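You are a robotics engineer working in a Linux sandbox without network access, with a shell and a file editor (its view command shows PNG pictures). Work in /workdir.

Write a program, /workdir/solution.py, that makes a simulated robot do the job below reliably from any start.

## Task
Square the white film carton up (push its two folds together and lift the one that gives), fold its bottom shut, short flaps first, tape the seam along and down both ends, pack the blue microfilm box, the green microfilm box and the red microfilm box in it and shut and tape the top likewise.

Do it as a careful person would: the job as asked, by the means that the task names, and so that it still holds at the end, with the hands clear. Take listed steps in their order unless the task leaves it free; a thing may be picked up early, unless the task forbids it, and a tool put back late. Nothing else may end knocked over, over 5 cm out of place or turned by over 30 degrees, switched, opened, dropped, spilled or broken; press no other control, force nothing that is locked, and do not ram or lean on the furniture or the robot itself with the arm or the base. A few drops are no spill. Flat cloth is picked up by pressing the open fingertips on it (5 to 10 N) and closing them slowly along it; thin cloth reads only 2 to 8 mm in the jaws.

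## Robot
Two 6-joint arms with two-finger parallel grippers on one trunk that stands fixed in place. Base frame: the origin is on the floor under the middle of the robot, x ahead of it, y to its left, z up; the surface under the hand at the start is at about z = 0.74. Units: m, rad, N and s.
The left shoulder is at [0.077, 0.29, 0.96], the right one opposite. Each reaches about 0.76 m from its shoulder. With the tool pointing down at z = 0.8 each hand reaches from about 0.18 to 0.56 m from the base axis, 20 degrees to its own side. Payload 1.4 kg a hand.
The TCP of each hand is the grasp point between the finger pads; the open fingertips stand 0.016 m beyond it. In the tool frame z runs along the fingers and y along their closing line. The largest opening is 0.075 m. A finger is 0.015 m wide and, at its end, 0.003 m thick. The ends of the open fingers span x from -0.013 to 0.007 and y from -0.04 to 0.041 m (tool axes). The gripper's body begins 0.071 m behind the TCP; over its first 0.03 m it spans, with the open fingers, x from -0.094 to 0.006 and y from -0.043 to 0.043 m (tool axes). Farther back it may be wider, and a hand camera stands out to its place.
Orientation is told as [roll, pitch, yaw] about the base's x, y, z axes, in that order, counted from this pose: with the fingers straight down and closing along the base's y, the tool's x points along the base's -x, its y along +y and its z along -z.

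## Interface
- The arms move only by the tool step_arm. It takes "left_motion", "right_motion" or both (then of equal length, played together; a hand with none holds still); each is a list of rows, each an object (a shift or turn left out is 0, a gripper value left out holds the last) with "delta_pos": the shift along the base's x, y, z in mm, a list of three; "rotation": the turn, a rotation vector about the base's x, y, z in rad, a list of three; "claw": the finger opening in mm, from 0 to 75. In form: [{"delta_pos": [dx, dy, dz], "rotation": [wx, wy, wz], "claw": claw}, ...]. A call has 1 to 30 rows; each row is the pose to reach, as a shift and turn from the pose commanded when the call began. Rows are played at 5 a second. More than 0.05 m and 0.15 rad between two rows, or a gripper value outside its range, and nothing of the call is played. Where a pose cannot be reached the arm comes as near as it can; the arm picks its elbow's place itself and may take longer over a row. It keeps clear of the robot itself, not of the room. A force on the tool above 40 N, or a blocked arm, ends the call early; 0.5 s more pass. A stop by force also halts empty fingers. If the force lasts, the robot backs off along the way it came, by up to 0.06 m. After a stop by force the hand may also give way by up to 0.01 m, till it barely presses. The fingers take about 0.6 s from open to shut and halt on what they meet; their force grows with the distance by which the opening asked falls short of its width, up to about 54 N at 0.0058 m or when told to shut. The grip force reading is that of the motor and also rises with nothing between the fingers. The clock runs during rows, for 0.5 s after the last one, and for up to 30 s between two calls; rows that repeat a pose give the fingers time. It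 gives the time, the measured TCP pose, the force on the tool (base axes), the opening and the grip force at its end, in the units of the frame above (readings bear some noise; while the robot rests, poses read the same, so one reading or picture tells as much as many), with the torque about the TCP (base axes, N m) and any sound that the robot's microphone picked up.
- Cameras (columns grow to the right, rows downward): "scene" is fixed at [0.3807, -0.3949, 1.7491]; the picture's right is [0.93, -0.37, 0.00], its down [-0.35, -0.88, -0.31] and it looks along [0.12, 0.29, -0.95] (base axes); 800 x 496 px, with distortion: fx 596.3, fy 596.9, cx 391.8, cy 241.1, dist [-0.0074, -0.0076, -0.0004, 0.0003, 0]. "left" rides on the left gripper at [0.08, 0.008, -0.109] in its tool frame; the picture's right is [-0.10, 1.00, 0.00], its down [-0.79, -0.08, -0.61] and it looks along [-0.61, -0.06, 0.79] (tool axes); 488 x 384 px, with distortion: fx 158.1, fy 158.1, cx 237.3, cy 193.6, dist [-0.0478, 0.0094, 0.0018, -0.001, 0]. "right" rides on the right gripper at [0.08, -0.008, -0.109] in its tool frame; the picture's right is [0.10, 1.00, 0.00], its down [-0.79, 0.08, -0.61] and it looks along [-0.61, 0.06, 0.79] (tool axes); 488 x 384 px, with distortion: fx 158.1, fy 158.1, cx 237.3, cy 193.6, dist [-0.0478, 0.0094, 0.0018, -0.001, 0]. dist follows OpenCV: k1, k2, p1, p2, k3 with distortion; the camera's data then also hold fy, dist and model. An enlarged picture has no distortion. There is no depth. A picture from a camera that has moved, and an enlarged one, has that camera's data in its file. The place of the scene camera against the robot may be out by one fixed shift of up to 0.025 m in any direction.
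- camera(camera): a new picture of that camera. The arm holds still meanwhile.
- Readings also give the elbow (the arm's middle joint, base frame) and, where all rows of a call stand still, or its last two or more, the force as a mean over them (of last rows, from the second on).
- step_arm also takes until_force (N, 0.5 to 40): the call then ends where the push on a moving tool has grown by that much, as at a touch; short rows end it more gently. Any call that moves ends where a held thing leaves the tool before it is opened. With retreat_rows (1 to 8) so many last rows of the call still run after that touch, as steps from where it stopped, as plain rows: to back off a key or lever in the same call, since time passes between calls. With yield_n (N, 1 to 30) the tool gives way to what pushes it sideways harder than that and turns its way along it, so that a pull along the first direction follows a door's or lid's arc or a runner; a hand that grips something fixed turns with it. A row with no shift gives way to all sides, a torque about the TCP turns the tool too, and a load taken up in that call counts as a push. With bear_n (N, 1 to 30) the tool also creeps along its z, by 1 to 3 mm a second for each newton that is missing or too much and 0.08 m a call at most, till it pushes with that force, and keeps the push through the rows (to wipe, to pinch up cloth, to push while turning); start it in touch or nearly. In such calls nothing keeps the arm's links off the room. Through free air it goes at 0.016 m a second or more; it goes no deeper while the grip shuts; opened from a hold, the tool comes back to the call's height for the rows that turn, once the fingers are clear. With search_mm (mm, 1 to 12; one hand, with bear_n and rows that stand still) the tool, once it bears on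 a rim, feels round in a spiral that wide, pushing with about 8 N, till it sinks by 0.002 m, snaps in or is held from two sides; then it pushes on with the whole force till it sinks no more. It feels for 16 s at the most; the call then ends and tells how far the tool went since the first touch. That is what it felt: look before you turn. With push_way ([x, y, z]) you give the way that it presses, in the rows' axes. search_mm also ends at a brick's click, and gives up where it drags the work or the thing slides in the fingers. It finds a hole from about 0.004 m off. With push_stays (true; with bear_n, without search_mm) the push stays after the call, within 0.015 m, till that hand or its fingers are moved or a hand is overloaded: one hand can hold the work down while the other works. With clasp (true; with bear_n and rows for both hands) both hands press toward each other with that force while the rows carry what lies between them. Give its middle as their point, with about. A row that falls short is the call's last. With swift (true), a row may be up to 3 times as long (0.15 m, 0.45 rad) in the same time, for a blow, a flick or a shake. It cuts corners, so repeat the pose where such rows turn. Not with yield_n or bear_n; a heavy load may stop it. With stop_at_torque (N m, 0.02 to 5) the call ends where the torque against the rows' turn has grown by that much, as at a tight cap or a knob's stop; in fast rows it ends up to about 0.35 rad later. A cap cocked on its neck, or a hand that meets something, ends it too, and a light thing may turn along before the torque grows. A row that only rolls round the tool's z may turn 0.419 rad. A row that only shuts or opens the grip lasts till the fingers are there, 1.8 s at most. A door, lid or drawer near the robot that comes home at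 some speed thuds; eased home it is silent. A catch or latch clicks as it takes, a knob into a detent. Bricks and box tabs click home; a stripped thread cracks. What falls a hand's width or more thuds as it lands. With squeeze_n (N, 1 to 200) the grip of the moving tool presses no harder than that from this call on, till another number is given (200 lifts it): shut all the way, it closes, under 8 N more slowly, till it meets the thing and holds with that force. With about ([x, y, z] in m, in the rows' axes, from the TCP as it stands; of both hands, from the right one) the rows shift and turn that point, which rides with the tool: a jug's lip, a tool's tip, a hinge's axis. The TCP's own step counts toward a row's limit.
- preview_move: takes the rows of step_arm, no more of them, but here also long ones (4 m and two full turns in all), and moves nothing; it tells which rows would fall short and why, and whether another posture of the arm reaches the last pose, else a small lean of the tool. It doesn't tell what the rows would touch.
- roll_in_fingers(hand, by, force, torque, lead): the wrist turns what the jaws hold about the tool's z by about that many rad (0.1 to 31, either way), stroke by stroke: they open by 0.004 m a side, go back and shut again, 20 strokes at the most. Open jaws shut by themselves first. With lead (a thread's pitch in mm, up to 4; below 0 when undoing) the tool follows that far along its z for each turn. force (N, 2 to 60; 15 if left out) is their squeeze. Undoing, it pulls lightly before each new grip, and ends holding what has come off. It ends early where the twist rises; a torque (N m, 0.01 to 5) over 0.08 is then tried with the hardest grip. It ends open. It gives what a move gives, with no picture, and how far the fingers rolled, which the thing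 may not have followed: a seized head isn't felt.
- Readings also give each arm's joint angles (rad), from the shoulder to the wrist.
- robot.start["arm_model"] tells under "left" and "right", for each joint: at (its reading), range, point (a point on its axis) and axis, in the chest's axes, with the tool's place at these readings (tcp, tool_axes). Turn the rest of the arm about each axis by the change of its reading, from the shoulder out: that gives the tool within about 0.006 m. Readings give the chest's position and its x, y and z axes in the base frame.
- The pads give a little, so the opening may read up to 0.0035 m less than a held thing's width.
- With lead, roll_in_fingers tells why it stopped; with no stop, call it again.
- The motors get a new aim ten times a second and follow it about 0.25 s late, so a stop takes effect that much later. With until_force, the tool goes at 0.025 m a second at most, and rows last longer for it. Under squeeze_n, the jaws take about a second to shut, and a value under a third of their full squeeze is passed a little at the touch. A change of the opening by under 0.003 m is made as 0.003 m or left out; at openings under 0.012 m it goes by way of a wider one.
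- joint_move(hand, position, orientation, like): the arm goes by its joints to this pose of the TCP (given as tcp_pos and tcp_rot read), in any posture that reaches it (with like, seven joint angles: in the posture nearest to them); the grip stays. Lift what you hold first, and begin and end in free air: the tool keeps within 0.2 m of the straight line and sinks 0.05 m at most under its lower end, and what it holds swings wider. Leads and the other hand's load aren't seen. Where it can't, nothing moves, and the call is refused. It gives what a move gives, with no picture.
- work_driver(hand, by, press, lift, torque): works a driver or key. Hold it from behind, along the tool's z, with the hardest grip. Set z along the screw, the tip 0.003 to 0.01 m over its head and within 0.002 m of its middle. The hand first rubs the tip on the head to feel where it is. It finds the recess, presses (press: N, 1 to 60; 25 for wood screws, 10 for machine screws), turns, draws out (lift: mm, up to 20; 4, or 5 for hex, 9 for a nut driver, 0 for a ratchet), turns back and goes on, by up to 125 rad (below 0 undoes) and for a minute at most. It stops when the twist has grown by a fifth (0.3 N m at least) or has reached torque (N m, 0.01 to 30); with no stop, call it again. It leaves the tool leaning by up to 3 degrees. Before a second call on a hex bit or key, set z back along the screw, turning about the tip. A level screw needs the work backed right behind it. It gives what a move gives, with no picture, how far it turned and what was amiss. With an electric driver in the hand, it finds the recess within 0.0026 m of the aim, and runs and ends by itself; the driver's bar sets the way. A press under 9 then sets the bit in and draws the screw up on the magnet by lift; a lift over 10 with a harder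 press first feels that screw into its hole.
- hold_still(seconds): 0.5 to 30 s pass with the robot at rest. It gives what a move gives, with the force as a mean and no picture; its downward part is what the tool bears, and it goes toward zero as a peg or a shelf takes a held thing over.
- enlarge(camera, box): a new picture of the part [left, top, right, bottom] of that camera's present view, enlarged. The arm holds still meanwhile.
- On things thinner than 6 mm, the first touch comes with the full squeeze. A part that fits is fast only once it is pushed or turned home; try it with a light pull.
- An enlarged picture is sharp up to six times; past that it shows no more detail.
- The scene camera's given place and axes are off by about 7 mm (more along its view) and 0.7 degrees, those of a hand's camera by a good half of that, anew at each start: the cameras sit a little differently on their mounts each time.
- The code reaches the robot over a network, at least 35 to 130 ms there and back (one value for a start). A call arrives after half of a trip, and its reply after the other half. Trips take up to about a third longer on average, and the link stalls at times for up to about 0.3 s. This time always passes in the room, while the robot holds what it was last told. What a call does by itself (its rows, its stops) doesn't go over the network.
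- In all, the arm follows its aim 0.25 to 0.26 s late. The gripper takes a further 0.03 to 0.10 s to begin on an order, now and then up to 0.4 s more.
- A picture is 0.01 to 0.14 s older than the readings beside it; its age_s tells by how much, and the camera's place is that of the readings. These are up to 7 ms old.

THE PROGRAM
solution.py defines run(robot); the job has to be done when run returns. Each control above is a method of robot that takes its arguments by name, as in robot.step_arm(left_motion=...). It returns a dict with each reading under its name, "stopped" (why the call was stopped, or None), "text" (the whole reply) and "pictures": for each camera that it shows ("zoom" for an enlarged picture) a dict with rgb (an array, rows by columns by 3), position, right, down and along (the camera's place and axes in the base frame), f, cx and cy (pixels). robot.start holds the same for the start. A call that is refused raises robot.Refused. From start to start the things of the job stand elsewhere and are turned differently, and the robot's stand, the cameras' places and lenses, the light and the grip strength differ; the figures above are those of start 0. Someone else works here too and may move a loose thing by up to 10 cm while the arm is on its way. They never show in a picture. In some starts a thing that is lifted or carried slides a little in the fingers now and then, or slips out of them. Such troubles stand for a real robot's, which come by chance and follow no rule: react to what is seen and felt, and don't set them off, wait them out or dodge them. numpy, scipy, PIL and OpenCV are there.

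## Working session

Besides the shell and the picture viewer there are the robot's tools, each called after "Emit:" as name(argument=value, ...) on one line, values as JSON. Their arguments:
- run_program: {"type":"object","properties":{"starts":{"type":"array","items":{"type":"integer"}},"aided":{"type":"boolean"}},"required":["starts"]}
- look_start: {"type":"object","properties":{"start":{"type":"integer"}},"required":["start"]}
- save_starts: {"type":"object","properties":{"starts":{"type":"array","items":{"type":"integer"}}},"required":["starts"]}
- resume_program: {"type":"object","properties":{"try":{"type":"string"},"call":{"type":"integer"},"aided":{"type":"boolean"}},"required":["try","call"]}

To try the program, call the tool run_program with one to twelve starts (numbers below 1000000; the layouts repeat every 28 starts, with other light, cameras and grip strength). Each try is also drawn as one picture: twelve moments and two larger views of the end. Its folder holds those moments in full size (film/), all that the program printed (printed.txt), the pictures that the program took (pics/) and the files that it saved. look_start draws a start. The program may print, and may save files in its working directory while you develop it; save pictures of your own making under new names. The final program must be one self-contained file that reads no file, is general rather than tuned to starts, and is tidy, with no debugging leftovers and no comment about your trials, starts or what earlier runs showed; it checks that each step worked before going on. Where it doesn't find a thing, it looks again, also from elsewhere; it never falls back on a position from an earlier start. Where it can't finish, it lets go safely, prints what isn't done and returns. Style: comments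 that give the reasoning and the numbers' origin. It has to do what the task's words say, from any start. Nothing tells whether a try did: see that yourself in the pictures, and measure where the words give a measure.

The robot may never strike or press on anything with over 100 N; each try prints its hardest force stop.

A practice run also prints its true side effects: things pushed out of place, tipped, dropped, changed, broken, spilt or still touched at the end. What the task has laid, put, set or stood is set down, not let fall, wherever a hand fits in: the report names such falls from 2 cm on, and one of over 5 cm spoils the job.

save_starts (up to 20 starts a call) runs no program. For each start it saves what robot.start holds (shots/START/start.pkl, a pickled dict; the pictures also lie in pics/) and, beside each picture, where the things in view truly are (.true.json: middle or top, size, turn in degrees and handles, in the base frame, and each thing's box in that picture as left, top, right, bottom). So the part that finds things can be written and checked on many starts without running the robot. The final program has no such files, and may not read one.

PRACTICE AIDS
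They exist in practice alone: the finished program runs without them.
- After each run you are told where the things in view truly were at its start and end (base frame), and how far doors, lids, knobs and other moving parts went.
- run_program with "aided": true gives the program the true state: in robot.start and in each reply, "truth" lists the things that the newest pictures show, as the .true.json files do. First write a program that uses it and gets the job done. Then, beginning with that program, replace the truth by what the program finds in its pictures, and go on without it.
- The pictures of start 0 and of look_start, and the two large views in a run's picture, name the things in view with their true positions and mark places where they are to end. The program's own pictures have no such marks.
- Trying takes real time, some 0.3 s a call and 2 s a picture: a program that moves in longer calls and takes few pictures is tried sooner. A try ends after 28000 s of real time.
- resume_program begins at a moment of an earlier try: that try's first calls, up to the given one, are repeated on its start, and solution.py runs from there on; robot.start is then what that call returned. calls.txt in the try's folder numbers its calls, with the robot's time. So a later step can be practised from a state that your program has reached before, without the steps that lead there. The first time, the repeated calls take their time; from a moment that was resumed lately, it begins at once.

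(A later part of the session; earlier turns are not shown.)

View /workdir/v/a.jpg

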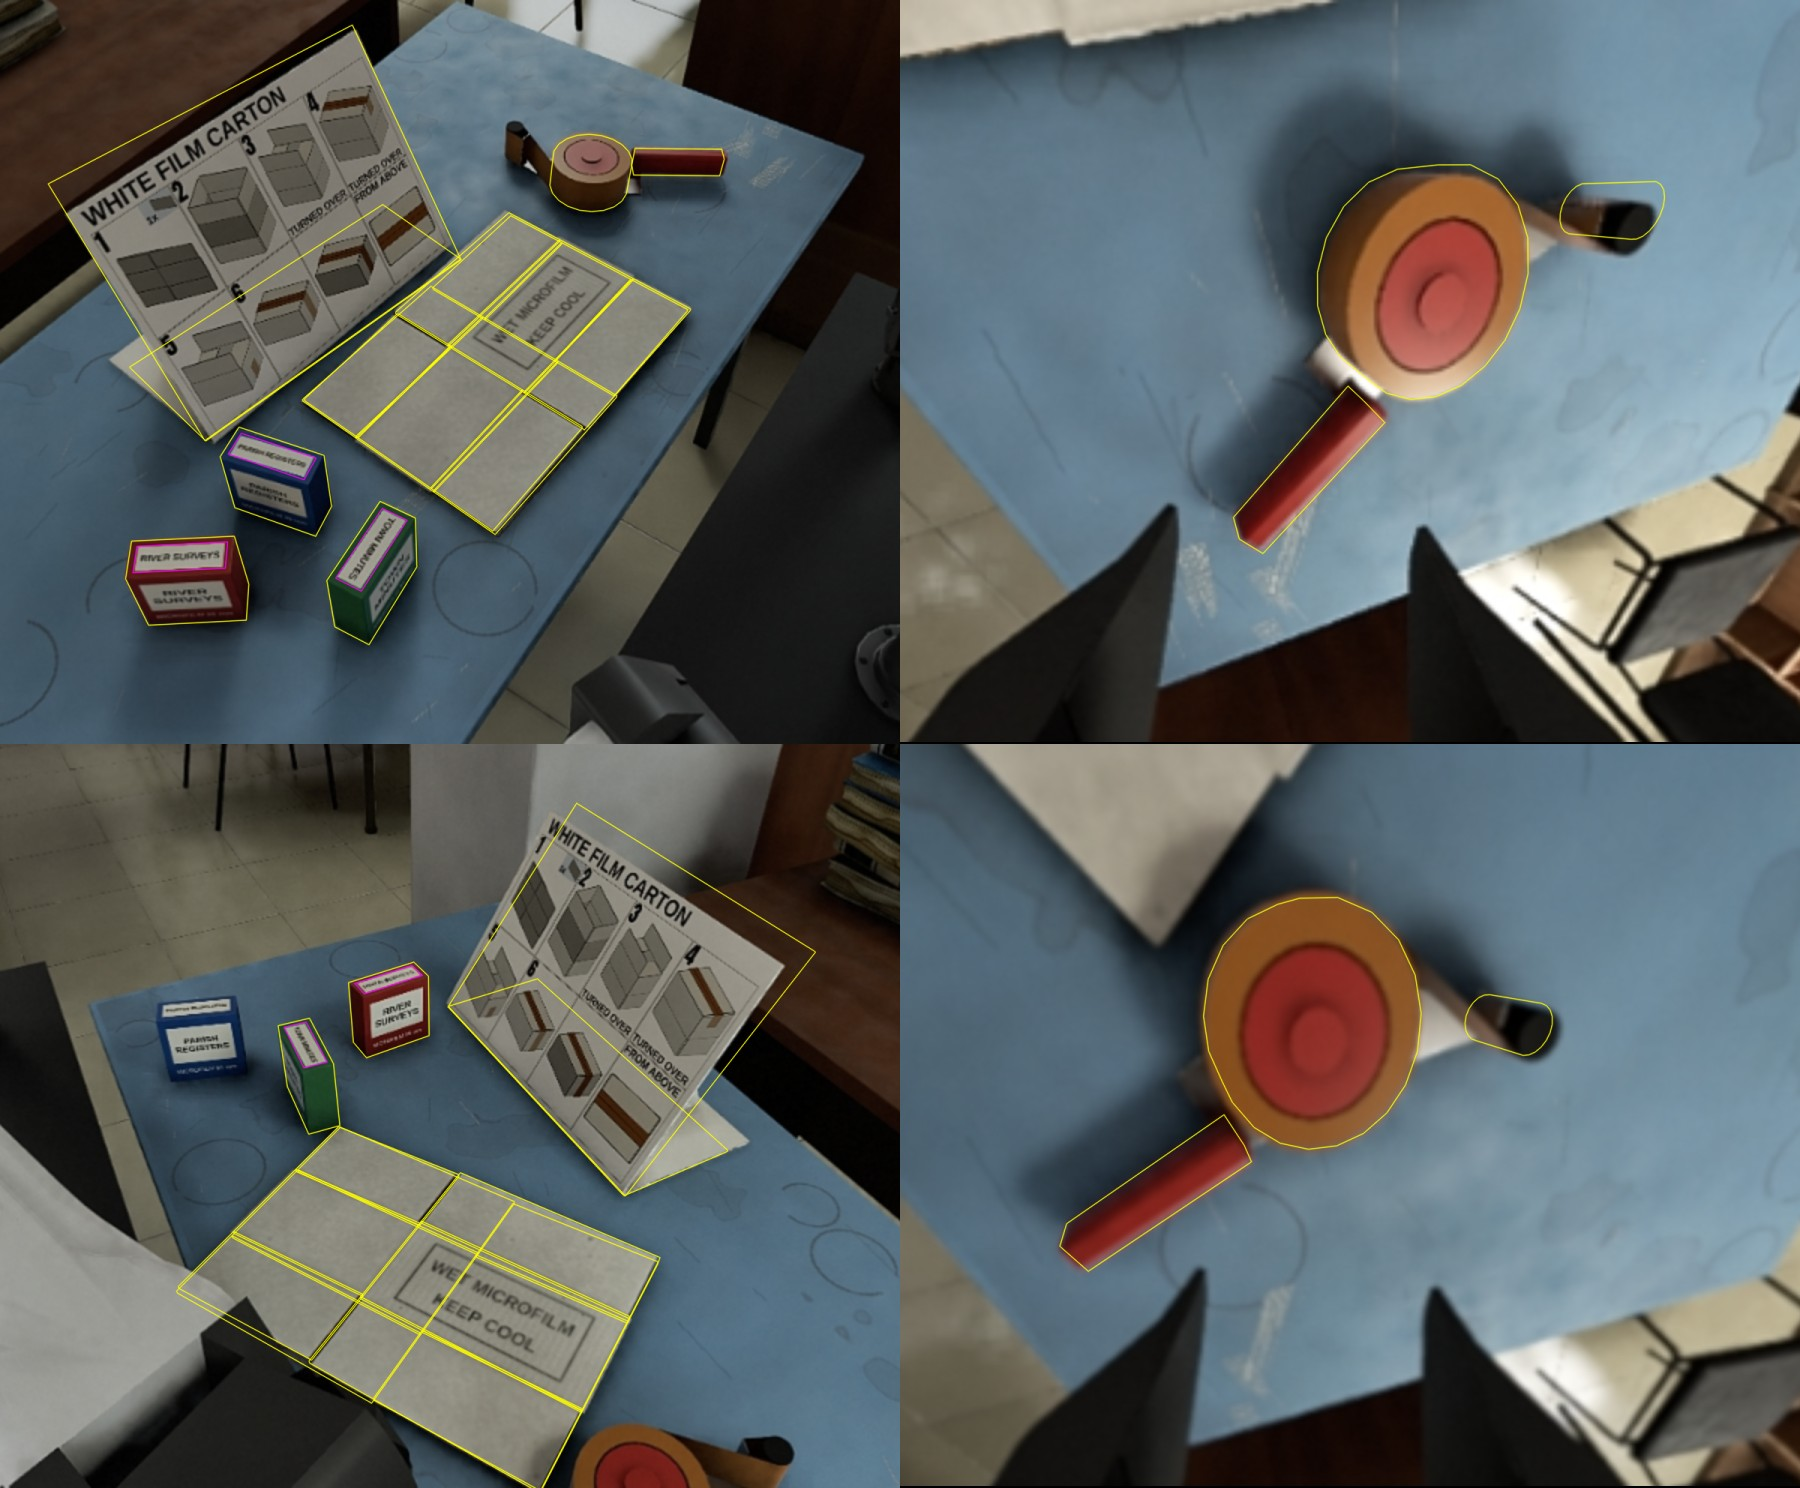

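Emit:
run_program(starts=[0,1,3,10,12,17,19,21,23,25], aided=true)

```text
start 0: the program ran to its end; ended at 68 s after 35 calls; force stops 0; side effects: none; picture: runs/051_start0/film.png
truly, at the start (base frame, m): blue microfilm box middle [0.567, 0.081, 0.789], turned -43.0 degrees; white film carton inside top [0.431, -0.14, 0.828], turned -84.0 degrees; green microfilm box middle [0.513, 0.218, 0.789], turned -129.0 degrees; red microfilm box middle [0.404, 0.153, 0.789], turned 63.0 degrees; white film carton left bottom flap middle [0.382, -0.11, 0.749], turned to 0.0 degrees (shut 90.0, open 0.0); white film carton front bottom flap middle [0.382, -0.146, 0.742], turned to 0.0 degrees (shut 90.0, open 0.0); white film carton left wall middle [0.479, -0.1, 0.749], turned to 2.0 degrees (shut 90.0, open 0.0); white film carton back bottom flap middle [0.4, -0.314, 0.752], turned to 0.0 degrees (shut 90.0, open 0.0); white film carton back wall middle [0.5, -0.304, 0.752], turned to 178.0 degrees (shut 90.0, open 0.0); white film carton left top flap middle [0.576, -0.09, 0.749], turned to 0.0 degrees (shut 90.0, open 0.0); white film carton front top flap middle [0.583, -0.124, 0.742], turned to 0.0 degrees (shut 90.0, open 0.0); white film carton back top flap middle [0.601, -0.293, 0.752], turned to 0.0 degrees (shut 90.0, open 0.0)
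truly, at the end (base frame, m): white film carton middle [0.483, -0.135, 0.742], turned -84.0 degrees; blue microfilm box middle [0.567, 0.081, 0.789], turned -43.0 degrees; white film carton inside top [0.431, -0.14, 0.828], turned -84.0 degrees; green microfilm box middle [0.513, 0.218, 0.789], turned -129.0 degrees; red microfilm box middle [0.404, 0.153, 0.789], turned 63.0 degrees; red tape gun middle [0.489, -0.516, 0.769], turned 5.0 degrees; white film carton right bottom flap middle [0.407, -0.349, 0.745], turned to -0.0 degrees (shut 90.0, open 0.0); white film carton back bottom flap middle [0.4, -0.314, 0.752], turned to 0.0 degrees (shut 90.0, open 0.0); white film carton back wall middle [0.5, -0.304, 0.752], turned to 178.0 degrees (shut 90.0, open 0.0); white film carton left wall middle [0.479, -0.1, 0.749], turned to 2.0 degrees (shut 90.0, open 0.0); white film carton left bottom flap middle [0.382, -0.11, 0.749], turned to 0.0 degrees (shut 90.0, open 0.0); white film carton back top flap middle [0.601, -0.293, 0.752], turned to 0.0 degrees (shut 90.0, open 0.0); white film carton left top flap middle [0.576, -0.09, 0.749], turned to 0.0 degrees (shut 90.0, open 0.0); white film carton front bottom flap middle [0.382, -0.146, 0.742], turned to 0.0 degrees (shut 90.0, open 0.0); white film carton front top flap middle [0.583, -0.124, 0.742], turned to 0.0 degrees (shut 90.0, open 0.0)
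truly, parts that move: white film carton left bottom flap turns from 90 (shut) to 0 (open) degrees: 0 at the start, 0 to 0 on the way, 0 at the end; white film carton front bottom flap turns from 90 (shut) to 0 (open) degrees: 0 at the start, 0 to 0 on the way, 0 at the end; white film carton left wall turns from 90 (shut) to 0 (open) degrees: 2 at the start, 2 to 2 on the way, 2 at the end; white film carton back bottom flap turns from 90 (shut) to 0 (open) degrees: 0 at the start, 0 to 0 on the way, 0 at the end; white film carton back wall turns from 90 (shut) to 0 (open) degrees: 178 at the start, 178 to 178 on the way, 178 at the end; white film carton left top flap turns from 90 (shut) to 0 (open) degrees: 0 at the start, 0 to 0 on the way, 0 at the end; white film carton front top flap turns from 90 (shut) to 0 (open) degrees: 0 at the start, 0 to 0 on the way, 0 at the end; white film carton back top flap turns from 90 (shut) to 0 (open) degrees: 0 at the start, 0 to 0 on the way, 0 at the end

start 1: the program ran to its end; ended at 59 s after 32 calls; force stops 0; side effects: none; picture: runs/051_start1/film.png
truly, at the start (base frame, m): white film carton middle [0.516, -0.161, 0.742], turned -87.0 degrees; blue microfilm box middle [0.51, 0.204, 0.789], turned 26.0 degrees; white film carton inside top [0.464, -0.163, 0.828], turned -87.0 degrees; green microfilm box middle [0.625, 0.081, 0.789], turned 37.0 degrees; red microfilm box middle [0.638, 0.27, 0.789], turned 75.0 degrees; white film carton left bottom flap middle [0.417, -0.13, 0.749], turned to 0.0 degrees (shut 90.0, open 0.0); white film carton front bottom flap middle [0.414, -0.166, 0.742], turned to 0.0 degrees (shut 90.0, open 0.0); white film carton left wall middle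 [0.514, -0.126, 0.749], turned to 2.0 degrees (shut 90.0, open 0.0); white film carton back bottom flap middle [0.422, -0.335, 0.752], turned to 0.0 degrees (shut 90.0, open 0.0); white film carton back wall middle [0.523, -0.331, 0.752], turned to 178.0 degrees (shut 90.0, open 0.0); white film carton left top flap middle [0.611, -0.122, 0.749], turned to 0.0 degrees (shut 90.0, open 0.0); white film carton front top flap middle [0.617, -0.157, 0.742], turned to 0.0 degrees (shut 90.0, open 0.0)
truly, at the end (base frame, m): blue microfilm box middle [0.51, 0.204, 0.789], turned 26.0 degrees; white film carton inside top [0.464, -0.163, 0.828], turned -87.0 degrees; green microfilm box middle [0.625, 0.081, 0.789], turned 37.0 degrees; red microfilm box middle [0.638, 0.27, 0.789], turned 75.0 degrees; red tape gun middle [0.592, -0.545, 0.769], turned 21.0 degrees; white film carton left top flap middle [0.611, -0.122, 0.749], turned to 0.0 degrees (shut 90.0, open 0.0); white film carton right wall middle [0.525, -0.366, 0.745], turned to 2.0 degrees (shut 90.0, open 0.0); white film carton left wall middle [0.514, -0.126, 0.749], turned to 2.0 degrees (shut 90.0, open 0.0); white film carton right bottom flap middle [0.427, -0.37, 0.745], turned to -0.0 degrees (shut 90.0, open 0.0); white film carton front top flap middle [0.617, -0.157, 0.742], turned to 0.0 degrees (shut 90.0, open 0.0); white film carton right top flap middle [0.622, -0.362, 0.745], turned to -0.0 degrees (shut 90.0, open 0.0); white film carton back wall middle [0.523, -0.331, 0.752], turned to 178.0 degrees (shut 90.0, open 0.0); white film carton back bottom flap middle [0.422, -0.335, 0.752], turned to 0.0 degrees (shut 90.0, open 0.0); leaflet middle [0.876, 0.007, 0.873], turned -104.0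 degrees; white film carton left bottom flap middle [0.417, -0.13, 0.749], turned to 0.0 degrees (shut 90.0, open 0.0); white film carton back top flap middle [0.624, -0.326, 0.752], turned to 0.0 degrees (shut 90.0, open 0.0)
truly, parts that move: white film carton left bottom flap turns from 90 (shut) to 0 (open) degrees: 0 at the start, 0 to 0 on the way, 0 at the end; white film carton front bottom flap turns from 90 (shut) to 0 (open) degrees: 0 at the start, 0 to 0 on the way, 0 at the end; white film carton left wall turns from 90 (shut) to 0 (open) degrees: 2 at the start, 2 to 2 on the way, 2 at the end; white film carton back bottom flap turns from 90 (shut) to 0 (open) degrees: 0 at the start, 0 to 0 on the way, 0 at the end; white film carton back wall turns from 90 (shut) to 0 (open) degrees: 178 at the start, 178 to 178 on the way, 178 at the end; white film carton left top flap turns from 90 (shut) to 0 (open) degrees: 0 at the start, 0 to 0 on the way, 0 at the end; white film carton front top flap turns from 90 (shut) to 0 (open) degrees: 0 at the start, 0 to 0 on the way, 0 at the end; white film carton back top flap turns from 90 (shut) to 0 (open) degrees: 0 at the start, 0 to 0 on the way, 0 at the end

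start 3: the program ran to its end; ended at 69 s after 34 calls; force stops 0; side effects: none; picture: runs/051_start3/film.png
truly, at the start (base frame, m): white film carton middle [0.366, -0.088, 0.742], turned -58.0 degrees; blue microfilm box middle [0.314, 0.274, 0.789], turned -16.0 degrees; white film carton inside top [0.322, -0.115, 0.828], turned -58.0 degrees; green microfilm box middle [0.409, 0.144, 0.789], turned -93.0 degrees; red microfilm box middle [0.557, 0.227, 0.789], turned 4.0 degrees; white film carton left bottom flap middle [0.265, -0.11, 0.749], turned to 0.0 degrees (shut 90.0, open 0.0); white film carton left wall middle [0.347, -0.058, 0.749], turned to 2.0 degrees (shut 90.0, open 0.0); white film carton front bottom flap middle [0.281, -0.142, 0.742], turned to 0.0 degrees (shut 90.0, open 0.0); white film carton left top flap middle [0.429, -0.006, 0.749], turned to 0.0 degrees (shut 90.0, open 0.0); white film carton front top flap middle [0.452, -0.033, 0.742], turned to 0.0 degrees (shut 90.0, open 0.0); white film carton back bottom flap middle [0.372, -0.285, 0.752], turned to 0.0 degrees (shut 90.0, open 0.0); white film carton back wall middle [0.457, -0.231, 0.752], turned to 178.0 degrees (shut 90.0, open 0.0); white film carton right bottom flap middle [0.394, -0.313, 0.745], turned to -0.0 degrees (shut 90.0, open 0.0); white film carton back top flap middle [0.543, -0.177, 0.752], turned to 0.0 degrees (shut 90.0, open 0.0)
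truly, at the end (base frame, m): blue microfilm box middle [0.314, 0.274, 0.789], turned -16.0 degrees; white film carton inside top [0.322, -0.115, 0.828], turned -58.0 degrees; green microfilm box middle [0.409, 0.144, 0.789], turned -93.0 degrees; red microfilm box middle [0.557, 0.227, 0.789], turned 4.0 degrees; red tape gun middle [0.428, -0.475, 0.769], turned 17.0 degrees; white film carton right bottom flap middle [0.394, -0.313, 0.745], turned to -0.0 degrees (shut 90.0, open 0.0); white film carton back bottom flap middle [0.372, -0.285, 0.752], turned to 0.0 degrees (shut 90.0, open 0.0); leaflet middle [0.762, 0.055, 0.873], turned -89.0 degrees; white film carton left top flap middle [0.429, -0.006, 0.749], turned to 0.0 degrees (shut 90.0, open 0.0); white film carton front top flap middle [0.452, -0.033, 0.742], turned to 0.0 degrees (shut 90.0, open 0.0); white film carton back wall middle [0.457, -0.231, 0.752], turned to 178.0 degrees (shut 90.0, open 0.0); white film carton left wall middle [0.347, -0.058, 0.749], turned to 2.0 degrees (shut 90.0, open 0.0); white film carton front bottom flap middle [0.281, -0.142, 0.742], turned to 0.0 degrees (shut 90.0, open 0.0); white film carton back top flap middle [0.543, -0.177, 0.752], turned to 0.0 degrees (shut 90.0, open 0.0); white film carton left bottom flap middle [0.265, -0.11, 0.749], turned to 0.0 degrees (shut 90.0, open 0.0)
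truly, parts that move: white film carton left bottom flap turns from 90 (shut) to 0 (open) degrees: 0 at the start, 0 to 0 on the way, 0 at the end; white film carton left wall turns from 90 (shut) to 0 (open) degrees: 2 at the start, 2 to 2 on the way, 2 at the end; white film carton front bottom flap turns from 90 (shut) to 0 (open) degrees: 0 at the start, 0 to 0 on the way, 0 at the end; white film carton left top flap turns from 90 (shut) to 0 (open) degrees: 0 at the start, 0 to 0 on the way, 0 at the end; white film carton front top flap turns from 90 (shut) to 0 (open) degrees: 0 at the start, 0 to 0 on the way, 0 at the end; white film carton back bottom flap turns from 90 (shut) to 0 (open) degrees: 0 at the start, 0 to 0 on the way, 0 at the end; white film carton back wall turns from 90 (shut) to 0 (open) degrees: 178 at the start, 178 to 178 on the way, 178 at the end; white film carton right bottom flap turns from 90 (shut) to 0 (open) degrees: -0 at the start, -0 to -0 on the way, -0 at the end

start 10: the program ran to its end; ended at 63 s after 33 calls; force stops 0; side effects: none; picture: runs/051_start10/film.png
truly, at the start (base frame, m): white film carton middle [0.466, -0.175, 0.742], turned -88.0 degrees; blue microfilm box middle [0.377, 0.208, 0.789], turned -123.0 degrees; white film carton inside top [0.414, -0.177, 0.828], turned -88.0 degrees; green microfilm box middle [0.453, 0.039, 0.789], turned 7.0 degrees; red microfilm box middle [0.596, 0.201, 0.789], turned 44.0 degrees; white film carton left bottom flap middle [0.367, -0.144, 0.749], turned to 0.0 degrees (shut 90.0, open 0.0); white film carton front bottom flap middle [0.365, -0.179, 0.742], turned to 0.0 degrees (shut 90.0, open 0.0); white film carton left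 wall middle [0.465, -0.14, 0.749], turned to 2.0 degrees (shut 90.0, open 0.0); white film carton back bottom flap middle [0.371, -0.349, 0.752], turned to 0.0 degrees (shut 90.0, open 0.0); white film carton left top flap middle [0.562, -0.136, 0.749], turned to 0.0 degrees (shut 90.0, open 0.0); white film carton back wall middle [0.473, -0.345, 0.752], turned to 178.0 degrees (shut 90.0, open 0.0); white film carton front top flap middle [0.567, -0.171, 0.742], turned to 0.0 degrees (shut 90.0, open 0.0); white film carton back top flap middle [0.574, -0.341, 0.752], turned to 0.0 degrees (shut 90.0, open 0.0)
truly, at the end (base frame, m): white film carton middle [0.466, -0.175, 0.742], turned -88.0 degrees; blue microfilm box middle [0.377, 0.208, 0.789], turned -123.0 degrees; white film carton inside top [0.414, -0.177, 0.828], turned -88.0 degrees; green microfilm box middle [0.453, 0.039, 0.789], turned 7.0 degrees; red microfilm box middle [0.596, 0.201, 0.789], turned 44.0 degrees; red tape gun middle [0.55, -0.587, 0.769], turned 37.0 degrees; white film carton back bottom flap middle [0.371, -0.349, 0.752], turned to 0.0 degrees (shut 90.0, open 0.0); white film carton back wall middle [0.473, -0.345, 0.752], turned to 178.0 degrees (shut 90.0, open 0.0); white film carton back top flap middle [0.574, -0.341, 0.752], turned to 0.0 degrees (shut 90.0, open 0.0); white film carton left top flap middle [0.562, -0.136, 0.749], turned to 0.0 degrees (shut 90.0, open 0.0); white film carton left wall middle [0.465, -0.14, 0.749], turned to 2.0 degrees (shut 90.0, open 0.0); leaflet middle [0.806, -0.106, 0.873], turned -70.0 degrees; white film carton front top flap middle [0.567, -0.171, 0.742], turned to 0.0 degrees (shut 90.0, open 0.0); white film carton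 front bottom flap middle [0.365, -0.179, 0.742], turned to 0.0 degrees (shut 90.0, open 0.0); white film carton left bottom flap middle [0.367, -0.144, 0.749], turned to 0.0 degrees (shut 90.0, open 0.0)
truly, parts that move: white film carton left bottom flap turns from 90 (shut) to 0 (open) degrees: 0 at the start, 0 to 0 on the way, 0 at the end; white film carton front bottom flap turns from 90 (shut) to 0 (open) degrees: 0 at the start, 0 to 0 on the way, 0 at the end; white film carton left wall turns from 90 (shut) to 0 (open) degrees: 2 at the start, 2 to 2 on the way, 2 at the end; white film carton back bottom flap turns from 90 (shut) to 0 (open) degrees: 0 at the start, 0 to 0 on the way, 0 at the end; white film carton left top flap turns from 90 (shut) to 0 (open) degrees: 0 at the start, 0 to 0 on the way, 0 at the end; white film carton back wall turns from 90 (shut) to 0 (open) degrees: 178 at the start, 178 to 178 on the way, 178 at the end; white film carton front top flap turns from 90 (shut) to 0 (open) degrees: 0 at the start, 0 to 0 on the way, 0 at the end; white film carton back top flap turns from 90 (shut) to 0 (open) degrees: 0 at the start, 0 to 0 on the way, 0 at the end

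start 12: the program ran to its end; ended at 67 s after 36 calls; force stops 0; side effects: none; picture: runs/051_start12/film.png
truly, at the start (base frame, m): blue microfilm box middle [0.313, 0.127, 0.789], turned 71.0 degrees; white film carton inside top [0.394, -0.129, 0.828], turned -94.0 degrees; green microfilm box middle [0.504, 0.075, 0.789], turned 73.0 degrees; red microfilm box middle [0.3, 0.021, 0.789], turned 179.0 degrees; white film carton left bottom flap middle [0.351, -0.091, 0.749], turned to 0.0 degrees (shut 90.0, open 0.0); white film carton front bottom flap middle [0.345, -0.126, 0.742], turned to 0.0 degrees (shut 90.0, open 0.0); white film carton left wall middle [0.449, -0.097, 0.749], turned to 2.0 degrees (shut 90.0, open 0.0); white film carton back bottom flap middle [0.334, -0.295, 0.752], turned to 0.0 degrees (shut 90.0, open 0.0); white film carton back wall middle [0.435, -0.302, 0.752], turned to 178.0 degrees (shut 90.0, open 0.0); white film carton left top flap middle [0.546, -0.104, 0.749], turned to 0.0 degrees (shut 90.0, open 0.0); white film carton front top flap middle [0.547, -0.139, 0.742], turned to 0.0 degrees (shut 90.0, open 0.0); white film carton back top flap middle [0.536, -0.309, 0.752], turned to 0.0 degrees (shut 90.0, open 0.0)
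truly, at the end (base frame, m): blue microfilm box middle [0.313, 0.127, 0.789], turned 71.0 degrees; white film carton inside top [0.394, -0.129, 0.828], turned -94.0 degrees; green microfilm box middle [0.504, 0.075, 0.789], turned 73.0 degrees; red microfilm box middle [0.3, 0.021, 0.789], turned 179.0 degrees; red tape gun middle [0.476, -0.642, 0.769], turned 13.0 degrees; white film carton left bottom flap middle [0.351, -0.091, 0.749], turned to 0.0 degrees (shut 90.0, open 0.0); white film carton front bottom flap middle [0.345, -0.126, 0.742], turned to 0.0 degrees (shut 90.0, open 0.0); white film carton left wall middle [0.449, -0.097, 0.749], turned to 2.0 degrees (shut 90.0, open 0.0); white film carton left top flap middle [0.546, -0.104, 0.749], turned to 0.0 degrees (shut 90.0, open 0.0); white film carton front top flap middle [0.547, -0.139, 0.742], turned to 0.0 degrees (shut 90.0, open 0.0); white film carton right wall middle [0.433, -0.337, 0.745], turned to 2.0 degrees (shut 90.0, open 0.0); white film carton back bottom flap middle [0.334, -0.295, 0.752], turned to 0.0 degrees (shut 90.0, open 0.0); white film carton right bottom flap middle [0.335, -0.33, 0.745], turned to -0.0 degrees (shut 90.0, open 0.0); white film carton right top flap middle [0.53, -0.343, 0.745], turned to -0.0 degrees (shut 90.0, open 0.0); white film carton back wall middle [0.435, -0.302, 0.752], turned to 178.0 degrees (shut 90.0, open 0.0); white film carton back top flap middle [0.536, -0.309, 0.752], turned to 0.0 degrees (shut 90.0, open 0.0)
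truly, parts that move: white film carton left bottom flap turns from 90 (shut) to 0 (open) degrees: 0 at the start, 0 to 0 on the way, 0 at the end; white film carton front bottom flap turns from 90 (shut) to 0 (open) degrees: 0 at the start, 0 to 0 on the way, 0 at the end; white film carton left wall turns from 90 (shut) to 0 (open) degrees: 2 at the start, 2 to 2 on the way, 2 at the end; white film carton back bottom flap turns from 90 (shut) to 0 (open) degrees: 0 at the start, 0 to 0 on the way, 0 at the end; white film carton back wall turns from 90 (shut) to 0 (open) degrees: 178 at the start, 178 to 178 on the way, 178 at the end; white film carton left top flap turns from 90 (shut) to 0 (open) degrees: 0 at the start, 0 to 0 on the way, 0 at the end; white film carton front top flap turns from 90 (shut) to 0 (open) degrees: 0 at the start, 0 to 0 on the way, 0 at the end; white film carton back top flap turns from 90 (shut) to 0 (open) degrees: 0 at the start, 0 to 0 on the way, 0 at the end

start 17: the program ran to its end; ended at 69 s after 34 calls; force stops 0; side effects: none; picture: runs/051_start17/film.png
truly, at the start (base frame, m): blue microfilm box middle [0.399, 0.298, 0.789], turned 108.0 degrees; white film carton inside top [0.411, -0.032, 0.828], turned -98.0 degrees; green microfilm box middle [0.367, 0.154, 0.789], turned 35.0 degrees; red microfilm box middle [0.536, 0.299, 0.789], turned -79.0 degrees; white film carton left bottom flap middle [0.371, 0.009, 0.749], turned to 0.0 degrees (shut 90.0, open 0.0); white film carton front bottom flap middle [0.362, -0.025, 0.742], turned to 0.0 degrees (shut 90.0, open 0.0); white film carton back bottom flap middle [0.338, -0.193, 0.752], turned to 0.0 degrees (shut 90.0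, open 0.0); white film carton left wall middle [0.468, -0.005, 0.749], turned to 2.0 degrees (shut 90.0, open 0.0); white film carton right bottom flap middle [0.337, -0.229, 0.745], turned to -0.0 degrees (shut 90.0, open 0.0); white film carton back wall middle [0.438, -0.208, 0.752], turned to 178.0 degrees (shut 90.0, open 0.0); white film carton left top flap middle [0.564, -0.019, 0.749], turned to 0.0 degrees (shut 90.0, open 0.0); white film carton front top flap middle [0.563, -0.055, 0.742], turned to 0.0 degrees (shut 90.0, open 0.0); white film carton back top flap middle [0.538, -0.223, 0.752], turned to 0.0 degrees (shut 90.0, open 0.0)
truly, at the end (base frame, m): blue microfilm box middle [0.399, 0.298, 0.789], turned 108.0 degrees; white film carton inside top [0.411, -0.032, 0.828], turned -98.0 degrees; green microfilm box middle [0.367, 0.154, 0.789], turned 35.0 degrees; red microfilm box middle [0.536, 0.299, 0.789], turned -79.0 degrees; red tape gun middle [0.478, -0.42, 0.769], turned -2.0 degrees; white film carton right wall middle [0.433, -0.243, 0.745], turned to 2.0 degrees (shut 90.0, open 0.0); white film carton right bottom flap middle [0.337, -0.229, 0.745], turned to -0.0 degrees (shut 90.0, open 0.0); white film carton back wall middle [0.438, -0.208, 0.752], turned to 178.0 degrees (shut 90.0, open 0.0); white film carton back bottom flap middle [0.338, -0.193, 0.752], turned to 0.0 degrees (shut 90.0, open 0.0); white film carton back top flap middle [0.538, -0.223, 0.752], turned to 0.0 degrees (shut 90.0, open 0.0); leaflet middle [0.813, 0.11, 0.873], turned -89.0 degrees; white film carton left wall middle [0.468, -0.005, 0.749], turned to 2.0 degrees (shut 90.0, open 0.0); white film carton left top flap middle [0.564, -0.019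, 0.749], turned to 0.0 degrees (shut 90.0, open 0.0); white film carton left bottom flap middle [0.371, 0.009, 0.749], turned to 0.0 degrees (shut 90.0, open 0.0); white film carton front top flap middle [0.563, -0.055, 0.742], turned to 0.0 degrees (shut 90.0, open 0.0); white film carton front bottom flap middle [0.362, -0.025, 0.742], turned to 0.0 degrees (shut 90.0, open 0.0)
truly, parts that move: white film carton left bottom flap turns from 90 (shut) to 0 (open) degrees: 0 at the start, 0 to 0 on the way, 0 at the end; white film carton front bottom flap turns from 90 (shut) to 0 (open) degrees: 0 at the start, 0 to 0 on the way, 0 at the end; white film carton back bottom flap turns from 90 (shut) to 0 (open) degrees: 0 at the start, 0 to 0 on the way, 0 at the end; white film carton left wall turns from 90 (shut) to 0 (open) degrees: 2 at the start, 2 to 2 on the way, 2 at the end; white film carton right bottom flap turns from 90 (shut) to 0 (open) degrees: -0 at the start, -0 to -0 on the way, -0 at the end; white film carton back wall turns from 90 (shut) to 0 (open) degrees: 178 at the start, 178 to 178 on the way, 178 at the end; white film carton left top flap turns from 90 (shut) to 0 (open) degrees: 0 at the start, 0 to 0 on the way, 0 at the end; white film carton front top flap turns from 90 (shut) to 0 (open) degrees: 0 at the start, 0 to 0 on the way, 0 at the end

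start 19: the program ran to its end; ended at 66 s after 34 calls; force stops 0; side effects: none; picture: runs/051_start19/film.png
truly, at the start (base frame, m): white film carton middle [0.44, -0.182, 0.742], turned -84.0 degrees; blue microfilm box middle [0.407, 0.163, 0.789], turned -13.0 degrees; white film carton inside top [0.388, -0.187, 0.828], turned -84.0 degrees; green microfilm box middle [0.456, 0.026, 0.789], turned -47.0 degrees; red microfilm box middle [0.57, 0.226, 0.789], turned 107.0 degrees; white film carton left bottom flap middle [0.34, -0.157, 0.749], turned to 0.0 degrees (shut 90.0, open 0.0); white film carton front bottom flap middle [0.339, -0.192, 0.742], turned to 0.0 degrees (shut 90.0, open 0.0); white film carton left wall middle [0.437, -0.147, 0.749], turned to 2.0 degrees (shut 90.0, open 0.0); white film carton back bottom flap middle [0.356, -0.361, 0.752], turned to 0.0 degrees (shut 90.0, open 0.0); white film carton left top flap middle [0.534, -0.138, 0.749], turned to 0.0 degrees (shut 90.0, open 0.0); white film carton front top flap middle [0.541, -0.172, 0.742], turned to 0.0 degrees (shut 90.0, open 0.0); white film carton back wall middle [0.457, -0.351, 0.752], turned to 178.0 degrees (shut 90.0, open 0.0)
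truly, at the end (base frame, m): blue microfilm box middle [0.407, 0.163, 0.789], turned -13.0 degrees; white film carton inside top [0.388, -0.187, 0.828], turned -84.0 degrees; green microfilm box middle [0.456, 0.026, 0.789], turned -47.0 degrees; red microfilm box middle [0.57, 0.226, 0.789], turned 107.0 degrees; red tape gun middle [0.496, -0.563, 0.769], turned 28.0 degrees; white film carton right bottom flap middle [0.363, -0.396, 0.745], turned to -0.0 degrees (shut 90.0, open 0.0); white film carton right wall middle [0.46, -0.386, 0.745], turned to 2.0 degrees (shut 90.0, open 0.0); white film carton back bottom flap middle [0.356, -0.361, 0.752], turned to 0.0 degrees (shut 90.0, open 0.0); white film carton back wall middle [0.457, -0.351, 0.752], turned to 178.0 degrees (shut 90.0, open 0.0); white film carton back top flap middle [0.558, -0.341, 0.752], turned to 0.0 degrees (shut 90.0, open 0.0); white film carton left top flap middle [0.534, -0.138, 0.749], turned to 0.0 degrees (shut 90.0, open 0.0); white film carton left wall middle [0.437, -0.147, 0.749], turned to 2.0 degrees (shut 90.0, open 0.0); white film carton front top flap middle [0.541, -0.172, 0.742], turned to 0.0 degrees (shut 90.0, open 0.0); white film carton front bottom flap middle [0.339, -0.192, 0.742], turned to 0.0 degrees (shut 90.0, open 0.0)
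truly, parts that move: white film carton left bottom flap turns from 90 (shut) to 0 (open) degrees: 0 at the start, 0 to 0 on the way, 0 at the end; white film carton front bottom flap turns from 90 (shut) to 0 (open) degrees: 0 at the start, 0 to 0 on the way, 0 at the end; white film carton left wall turns from 90 (shut) to 0 (open) degrees: 2 at the start, 2 to 2 on the way, 2 at the end; white film carton back bottom flap turns from 90 (shut) to 0 (open) degrees: 0 at the start, 0 to 0 on the way, 0 at the end; white film carton left top flap turns from 90 (shut) to 0 (open) degrees: 0 at the start, 0 to 0 on the way, 0 at the end; white film carton front top flap turns from 90 (shut) to 0 (open) degrees: 0 at the start, 0 to 0 on the way, 0 at the end; white film carton back wall turns from 90 (shut) to 0 (open) degrees: 178 at the start, 178 to 178 on the way, 178 at the end; white film carton back top flap turns from 90 (shut) to 0 (open) degrees: 0 at the start, 0 to 0 on the way, 0 at the end

start 21: the program ran to its end; ended at 62 s after 33 calls; force stops 0; side effects: none; picture: runs/051_start21/film.png
truly, at the start (base frame, m): white film carton middle [0.355, -0.107, 0.742], turned -98.0 degrees; blue microfilm box middle [0.39, 0.113, 0.789], turned -151.0 degrees; white film carton inside top [0.303, -0.1, 0.828], turned -98.0 degrees; green microfilm box middle [0.376, 0.226, 0.789], turned 35.0 degrees; red microfilm box middle [0.53, 0.061, 0.789], turned -89.0 degrees; white film carton left bottom flap middle [0.264, -0.058, 0.749], turned to 0.0 degrees (shut 90.0, open 0.0); white film carton front bottom flap middle [0.255, -0.092, 0.742], turned to 0.0 degrees (shut 90.0, open 0.0); white film carton left wall middle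 [0.36, -0.072, 0.749], turned to 2.0 degrees (shut 90.0, open 0.0); white film carton back bottom flap middle [0.23, -0.26, 0.752], turned to 0.0 degrees (shut 90.0, open 0.0); white film carton back wall middle [0.33, -0.275, 0.752], turned to 178.0 degrees (shut 90.0, open 0.0); white film carton left top flap middle [0.457, -0.087, 0.749], turned to 0.0 degrees (shut 90.0, open 0.0); white film carton front top flap middle [0.455, -0.122, 0.742], turned to 0.0 degrees (shut 90.0, open 0.0); white film carton back top flap middle [0.431, -0.29, 0.752], turned to 0.0 degrees (shut 90.0, open 0.0)
truly, at the end (base frame, m): white film carton middle [0.355, -0.107, 0.742], turned -98.0 degrees; blue microfilm box middle [0.39, 0.113, 0.789], turned -151.0 degrees; white film carton inside top [0.303, -0.1, 0.828], turned -98.0 degrees; green microfilm box middle [0.376, 0.226, 0.789], turned 35.0 degrees; red microfilm box middle [0.53, 0.061, 0.789], turned -89.0 degrees; red tape gun middle [0.395, -0.611, 0.769], turned 21.0 degrees; white film carton left top flap middle [0.457, -0.087, 0.749], turned to 0.0 degrees (shut 90.0, open 0.0); white film carton front top flap middle [0.455, -0.122, 0.742], turned to 0.0 degrees (shut 90.0, open 0.0); white film carton left wall middle [0.36, -0.072, 0.749], turned to 2.0 degrees (shut 90.0, open 0.0); white film carton left bottom flap middle [0.264, -0.058, 0.749], turned to 0.0 degrees (shut 90.0, open 0.0); white film carton right top flap middle [0.422, -0.324, 0.745], turned to -0.0 degrees (shut 90.0, open 0.0); white film carton right wall middle [0.325, -0.31, 0.745], turned to 2.0 degrees (shut 90.0, open 0.0); white film carton front bottom flap middle [0.255, -0.092, 0.742], turned to 0.0 degrees (shut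 90.0, open 0.0); white film carton right bottom flap middle [0.229, -0.296, 0.745], turned to -0.0 degrees (shut 90.0, open 0.0); white film carton back wall middle [0.33, -0.275, 0.752], turned to 178.0 degrees (shut 90.0, open 0.0); white film carton back top flap middle [0.431, -0.29, 0.752], turned to 0.0 degrees (shut 90.0, open 0.0)
truly, parts that move: white film carton left bottom flap turns from 90 (shut) to 0 (open) degrees: 0 at the start, 0 to 0 on the way, 0 at the end; white film carton front bottom flap turns from 90 (shut) to 0 (open) degrees: 0 at the start, 0 to 0 on the way, 0 at the end; white film carton left wall turns from 90 (shut) to 0 (open) degrees: 2 at the start, 2 to 2 on the way, 2 at the end; white film carton back bottom flap turns from 90 (shut) to 0 (open) degrees: 0 at the start, 0 to 0 on the way, 0 at the end; white film carton back wall turns from 90 (shut) to 0 (open) degrees: 178 at the start, 178 to 178 on the way, 178 at the end; white film carton left top flap turns from 90 (shut) to 0 (open) degrees: 0 at the start, 0 to 0 on the way, 0 at the end; white film carton front top flap turns from 90 (shut) to 0 (open) degrees: 0 at the start, 0 to 0 on the way, 0 at the end; white film carton back top flap turns from 90 (shut) to 0 (open) degrees: 0 at the start, 0 to 0 on the way, 0 at the end

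start 23: the program ran to its end; ended at 70 s after 34 calls; force stops 0; side effects: none; picture: runs/051_start23/film.png
truly, at the start (base frame, m): white film carton middle [0.436, -0.066, 0.742], turned -77.0 degrees; blue microfilm box middle [0.532, 0.347, 0.789], turned 80.0 degrees; white film carton inside top [0.385, -0.078, 0.828], turned -77.0 degrees; green microfilm box middle [0.469, 0.176, 0.789], turned -178.0 degrees; red microfilm box middle [0.662, 0.261, 0.789], turned -124.0 degrees; white film carton left bottom flap middle [0.333, -0.054, 0.749], turned to 0.0 degrees (shut 90.0, open 0.0); white film carton front bottom flap middle [0.337, -0.089, 0.742], turned to 0.0 degrees (shut 90.0, open 0.0); white film carton left wall middle [0.428, -0.032, 0.749], turned to 2.0 degrees (shut 90.0, open 0.0); white film carton back bottom flap middle [0.376, -0.255, 0.752], turned to 0.0 degrees (shut 90.0, open 0.0); white film carton left top flap middle [0.523, -0.01, 0.749], turned to 0.0 degrees (shut 90.0, open 0.0); white film carton front top flap middle [0.535, -0.044, 0.742], turned to 0.0 degrees (shut 90.0, open 0.0); white film carton back wall middle [0.474, -0.232, 0.752], turned to 178.0 degrees (shut 90.0, open 0.0); white film carton right bottom flap middle [0.387, -0.288, 0.745], turned to -0.0 degrees (shut 90.0, open 0.0); white film carton right wall middle [0.482, -0.266, 0.745], turned to 2.0 degrees (shut 90.0, open 0.0); white film carton back top flap middle [0.573, -0.209, 0.752], turned to 0.0 degrees (shut 90.0, open 0.0)
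truly, at the end (base frame, m): white film carton middle [0.436, -0.066, 0.742], turned -77.0 degrees; blue microfilm box middle [0.532, 0.347, 0.789], turned 80.0 degrees; white film carton inside top [0.385, -0.078, 0.828], turned -77.0 degrees; green microfilm box middle [0.469, 0.176, 0.789], turned -178.0 degrees; red microfilm box middle [0.662, 0.261, 0.789], turned -124.0 degrees; red tape gun middle [0.541, -0.468, 0.769], turned 16.0 degrees; white film carton right bottom flap middle [0.387, -0.288, 0.745], turned to -0.0 degrees (shut 90.0, open 0.0); white film carton right wall middle [0.482, -0.266, 0.745], turned to 2.0 degrees (shut 90.0, open 0.0); white film carton back bottom flap middle [0.376, -0.255, 0.752], turned to 0.0 degrees (shut 90.0, open 0.0); leaflet middle [0.847, 0.029, 0.873], turned -90.0 degrees; white film carton back wall middle [0.474, -0.232, 0.752], turned to 178.0 degrees (shut 90.0, open 0.0); white film carton left top flap middle [0.523, -0.01, 0.749], turned to 0.0 degrees (shut 90.0, open 0.0); white film carton front top flap middle [0.535, -0.044, 0.742], turned to 0.0 degrees (shut 90.0, open 0.0); white film carton back top flap middle [0.573, -0.209, 0.752], turned to 0.0 degrees (shut 90.0, open 0.0); white film carton left wall middle [0.428, -0.032, 0.749], turned to 2.0 degrees (shut 90.0, open 0.0); white film carton left bottom flap middle [0.333, -0.054, 0.749], turned to 0.0 degrees (shut 90.0, open 0.0)
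truly, parts that move: white film carton left bottom flap turns from 90 (shut) to 0 (open) degrees: 0 at the start, 0 to 0 on the way, 0 at the end; white film carton front bottom flap turns from 90 (shut) to 0 (open) degrees: 0 at the start, 0 to 0 on the way, 0 at the end; white film carton left wall turns from 90 (shut) to 0 (open) degrees: 2 at the start, 2 to 2 on the way, 2 at the end; white film carton back bottom flap turns from 90 (shut) to 0 (open) degrees: 0 at the start, 0 to 0 on the way, 0 at the end; white film carton left top flap turns from 90 (shut) to 0 (open) degrees: 0 at the start, 0 to 0 on the way, 0 at the end; white film carton front top flap turns from 90 (shut) to 0 (open) degrees: 0 at the start, 0 to 0 on the way, 0 at the end; white film carton back wall turns from 90 (shut) to 0 (open) degrees: 178 at the start, 178 to 178 on the way, 178 at the end; white film carton right bottom flap turns from 90 (shut) to 0 (open) degrees: -0 at the start, -0 to -0 on the way, -0 at the end

start 25: the program ran to its end; ended at 57 s after 31 calls; force stops 0; side effects: none; picture: runs/051_start25/film.png
truly, at the start (base frame, m): white film carton middle [0.483, -0.153, 0.742], turned -76.0 degrees; blue microfilm box middle [0.495, 0.072, 0.789], turned -171.0 degrees; white film carton inside top [0.433, -0.165, 0.828], turned -76.0 degrees; green microfilm box middle [0.48, 0.194, 0.789], turned 109.0 degrees; red microfilm box middle [0.694, 0.037, 0.789], turned -100.0 degrees; white film carton left bottom flap middle [0.38, -0.142, 0.749], turned to 0.0 degrees (shut 90.0, open 0.0); white film carton front bottom flap middle [0.385, -0.177, 0.742], turned to 0.0 degrees (shut 90.0, open 0.0); white film carton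 left wall middle [0.475, -0.119, 0.749], turned to 2.0 degrees (shut 90.0, open 0.0); white film carton back bottom flap middle [0.426, -0.342, 0.752], turned to 0.0 degrees (shut 90.0, open 0.0); white film carton left top flap middle [0.569, -0.095, 0.749], turned to 0.0 degrees (shut 90.0, open 0.0); white film carton back wall middle [0.524, -0.318, 0.752], turned to 178.0 degrees (shut 90.0, open 0.0); white film carton front top flap middle [0.582, -0.128, 0.742], turned to 0.0 degrees (shut 90.0, open 0.0); white film carton back top flap middle [0.622, -0.293, 0.752], turned to 0.0 degrees (shut 90.0, open 0.0)
truly, at the end (base frame, m): white film carton middle [0.483, -0.153, 0.742], turned -76.0 degrees; blue microfilm box middle [0.495, 0.072, 0.789], turned -171.0 degrees; white film carton inside top [0.433, -0.165, 0.828], turned -76.0 degrees; green microfilm box middle [0.48, 0.194, 0.789], turned 109.0 degrees; red microfilm box middle [0.694, 0.037, 0.789], turned -100.0 degrees; red tape gun middle [0.599, -0.536, 0.769], turned 5.0 degrees; white film carton right bottom flap middle [0.438, -0.375, 0.745], turned to -0.0 degrees (shut 90.0, open 0.0); white film carton right wall middle [0.533, -0.352, 0.745], turned to 2.0 degrees (shut 90.0, open 0.0); white film carton back bottom flap middle [0.426, -0.342, 0.752], turned to 0.0 degrees (shut 90.0, open 0.0); white film carton back wall middle [0.524, -0.318, 0.752], turned to 178.0 degrees (shut 90.0, open 0.0); white film carton back top flap middle [0.622, -0.293, 0.752], turned to 0.0 degrees (shut 90.0, open 0.0); white film carton left top flap middle [0.569, -0.095, 0.749], turned to 0.0 degrees (shut 90.0, open 0.0); white film carton left wall middle [0.475, -0.119, 0.749], turned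 to 2.0 degrees (shut 90.0, open 0.0); white film carton front top flap middle [0.582, -0.128, 0.742], turned to 0.0 degrees (shut 90.0, open 0.0); white film carton left bottom flap middle [0.38, -0.142, 0.749], turned to 0.0 degrees (shut 90.0, open 0.0); white film carton front bottom flap middle [0.385, -0.177, 0.742], turned to 0.0 degrees (shut 90.0, open 0.0)
truly, parts that move: white film carton left bottom flap turns from 90 (shut) to 0 (open) degrees: 0 at the start, 0 to 0 on the way, 0 at the end; white film carton front bottom flap turns from 90 (shut) to 0 (open) degrees: 0 at the start, 0 to 0 on the way, 0 at the end; white film carton left wall turns from 90 (shut) to 0 (open) degrees: 2 at the start, 2 to 2 on the way, 2 at the end; white film carton back bottom flap turns from 90 (shut) to 0 (open) degrees: 0 at the start, 0 to 0 on the way, 0 at the end; white film carton left top flap turns from 90 (shut) to 0 (open) degrees: 0 at the start, 0 to 0 on the way, 0 at the end; white film carton back wall turns from 90 (shut) to 0 (open) degrees: 178 at the start, 178 to 178 on the way, 178 at the end; white film carton front top flap turns from 90 (shut) to 0 (open) degrees: 0 at the start, 0 to 0 on the way, 0 at the end; white film carton back top flap turns from 90 (shut) to 0 (open) degrees: 0 at the start, 0 to 0 on the way, 0 at the end
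```

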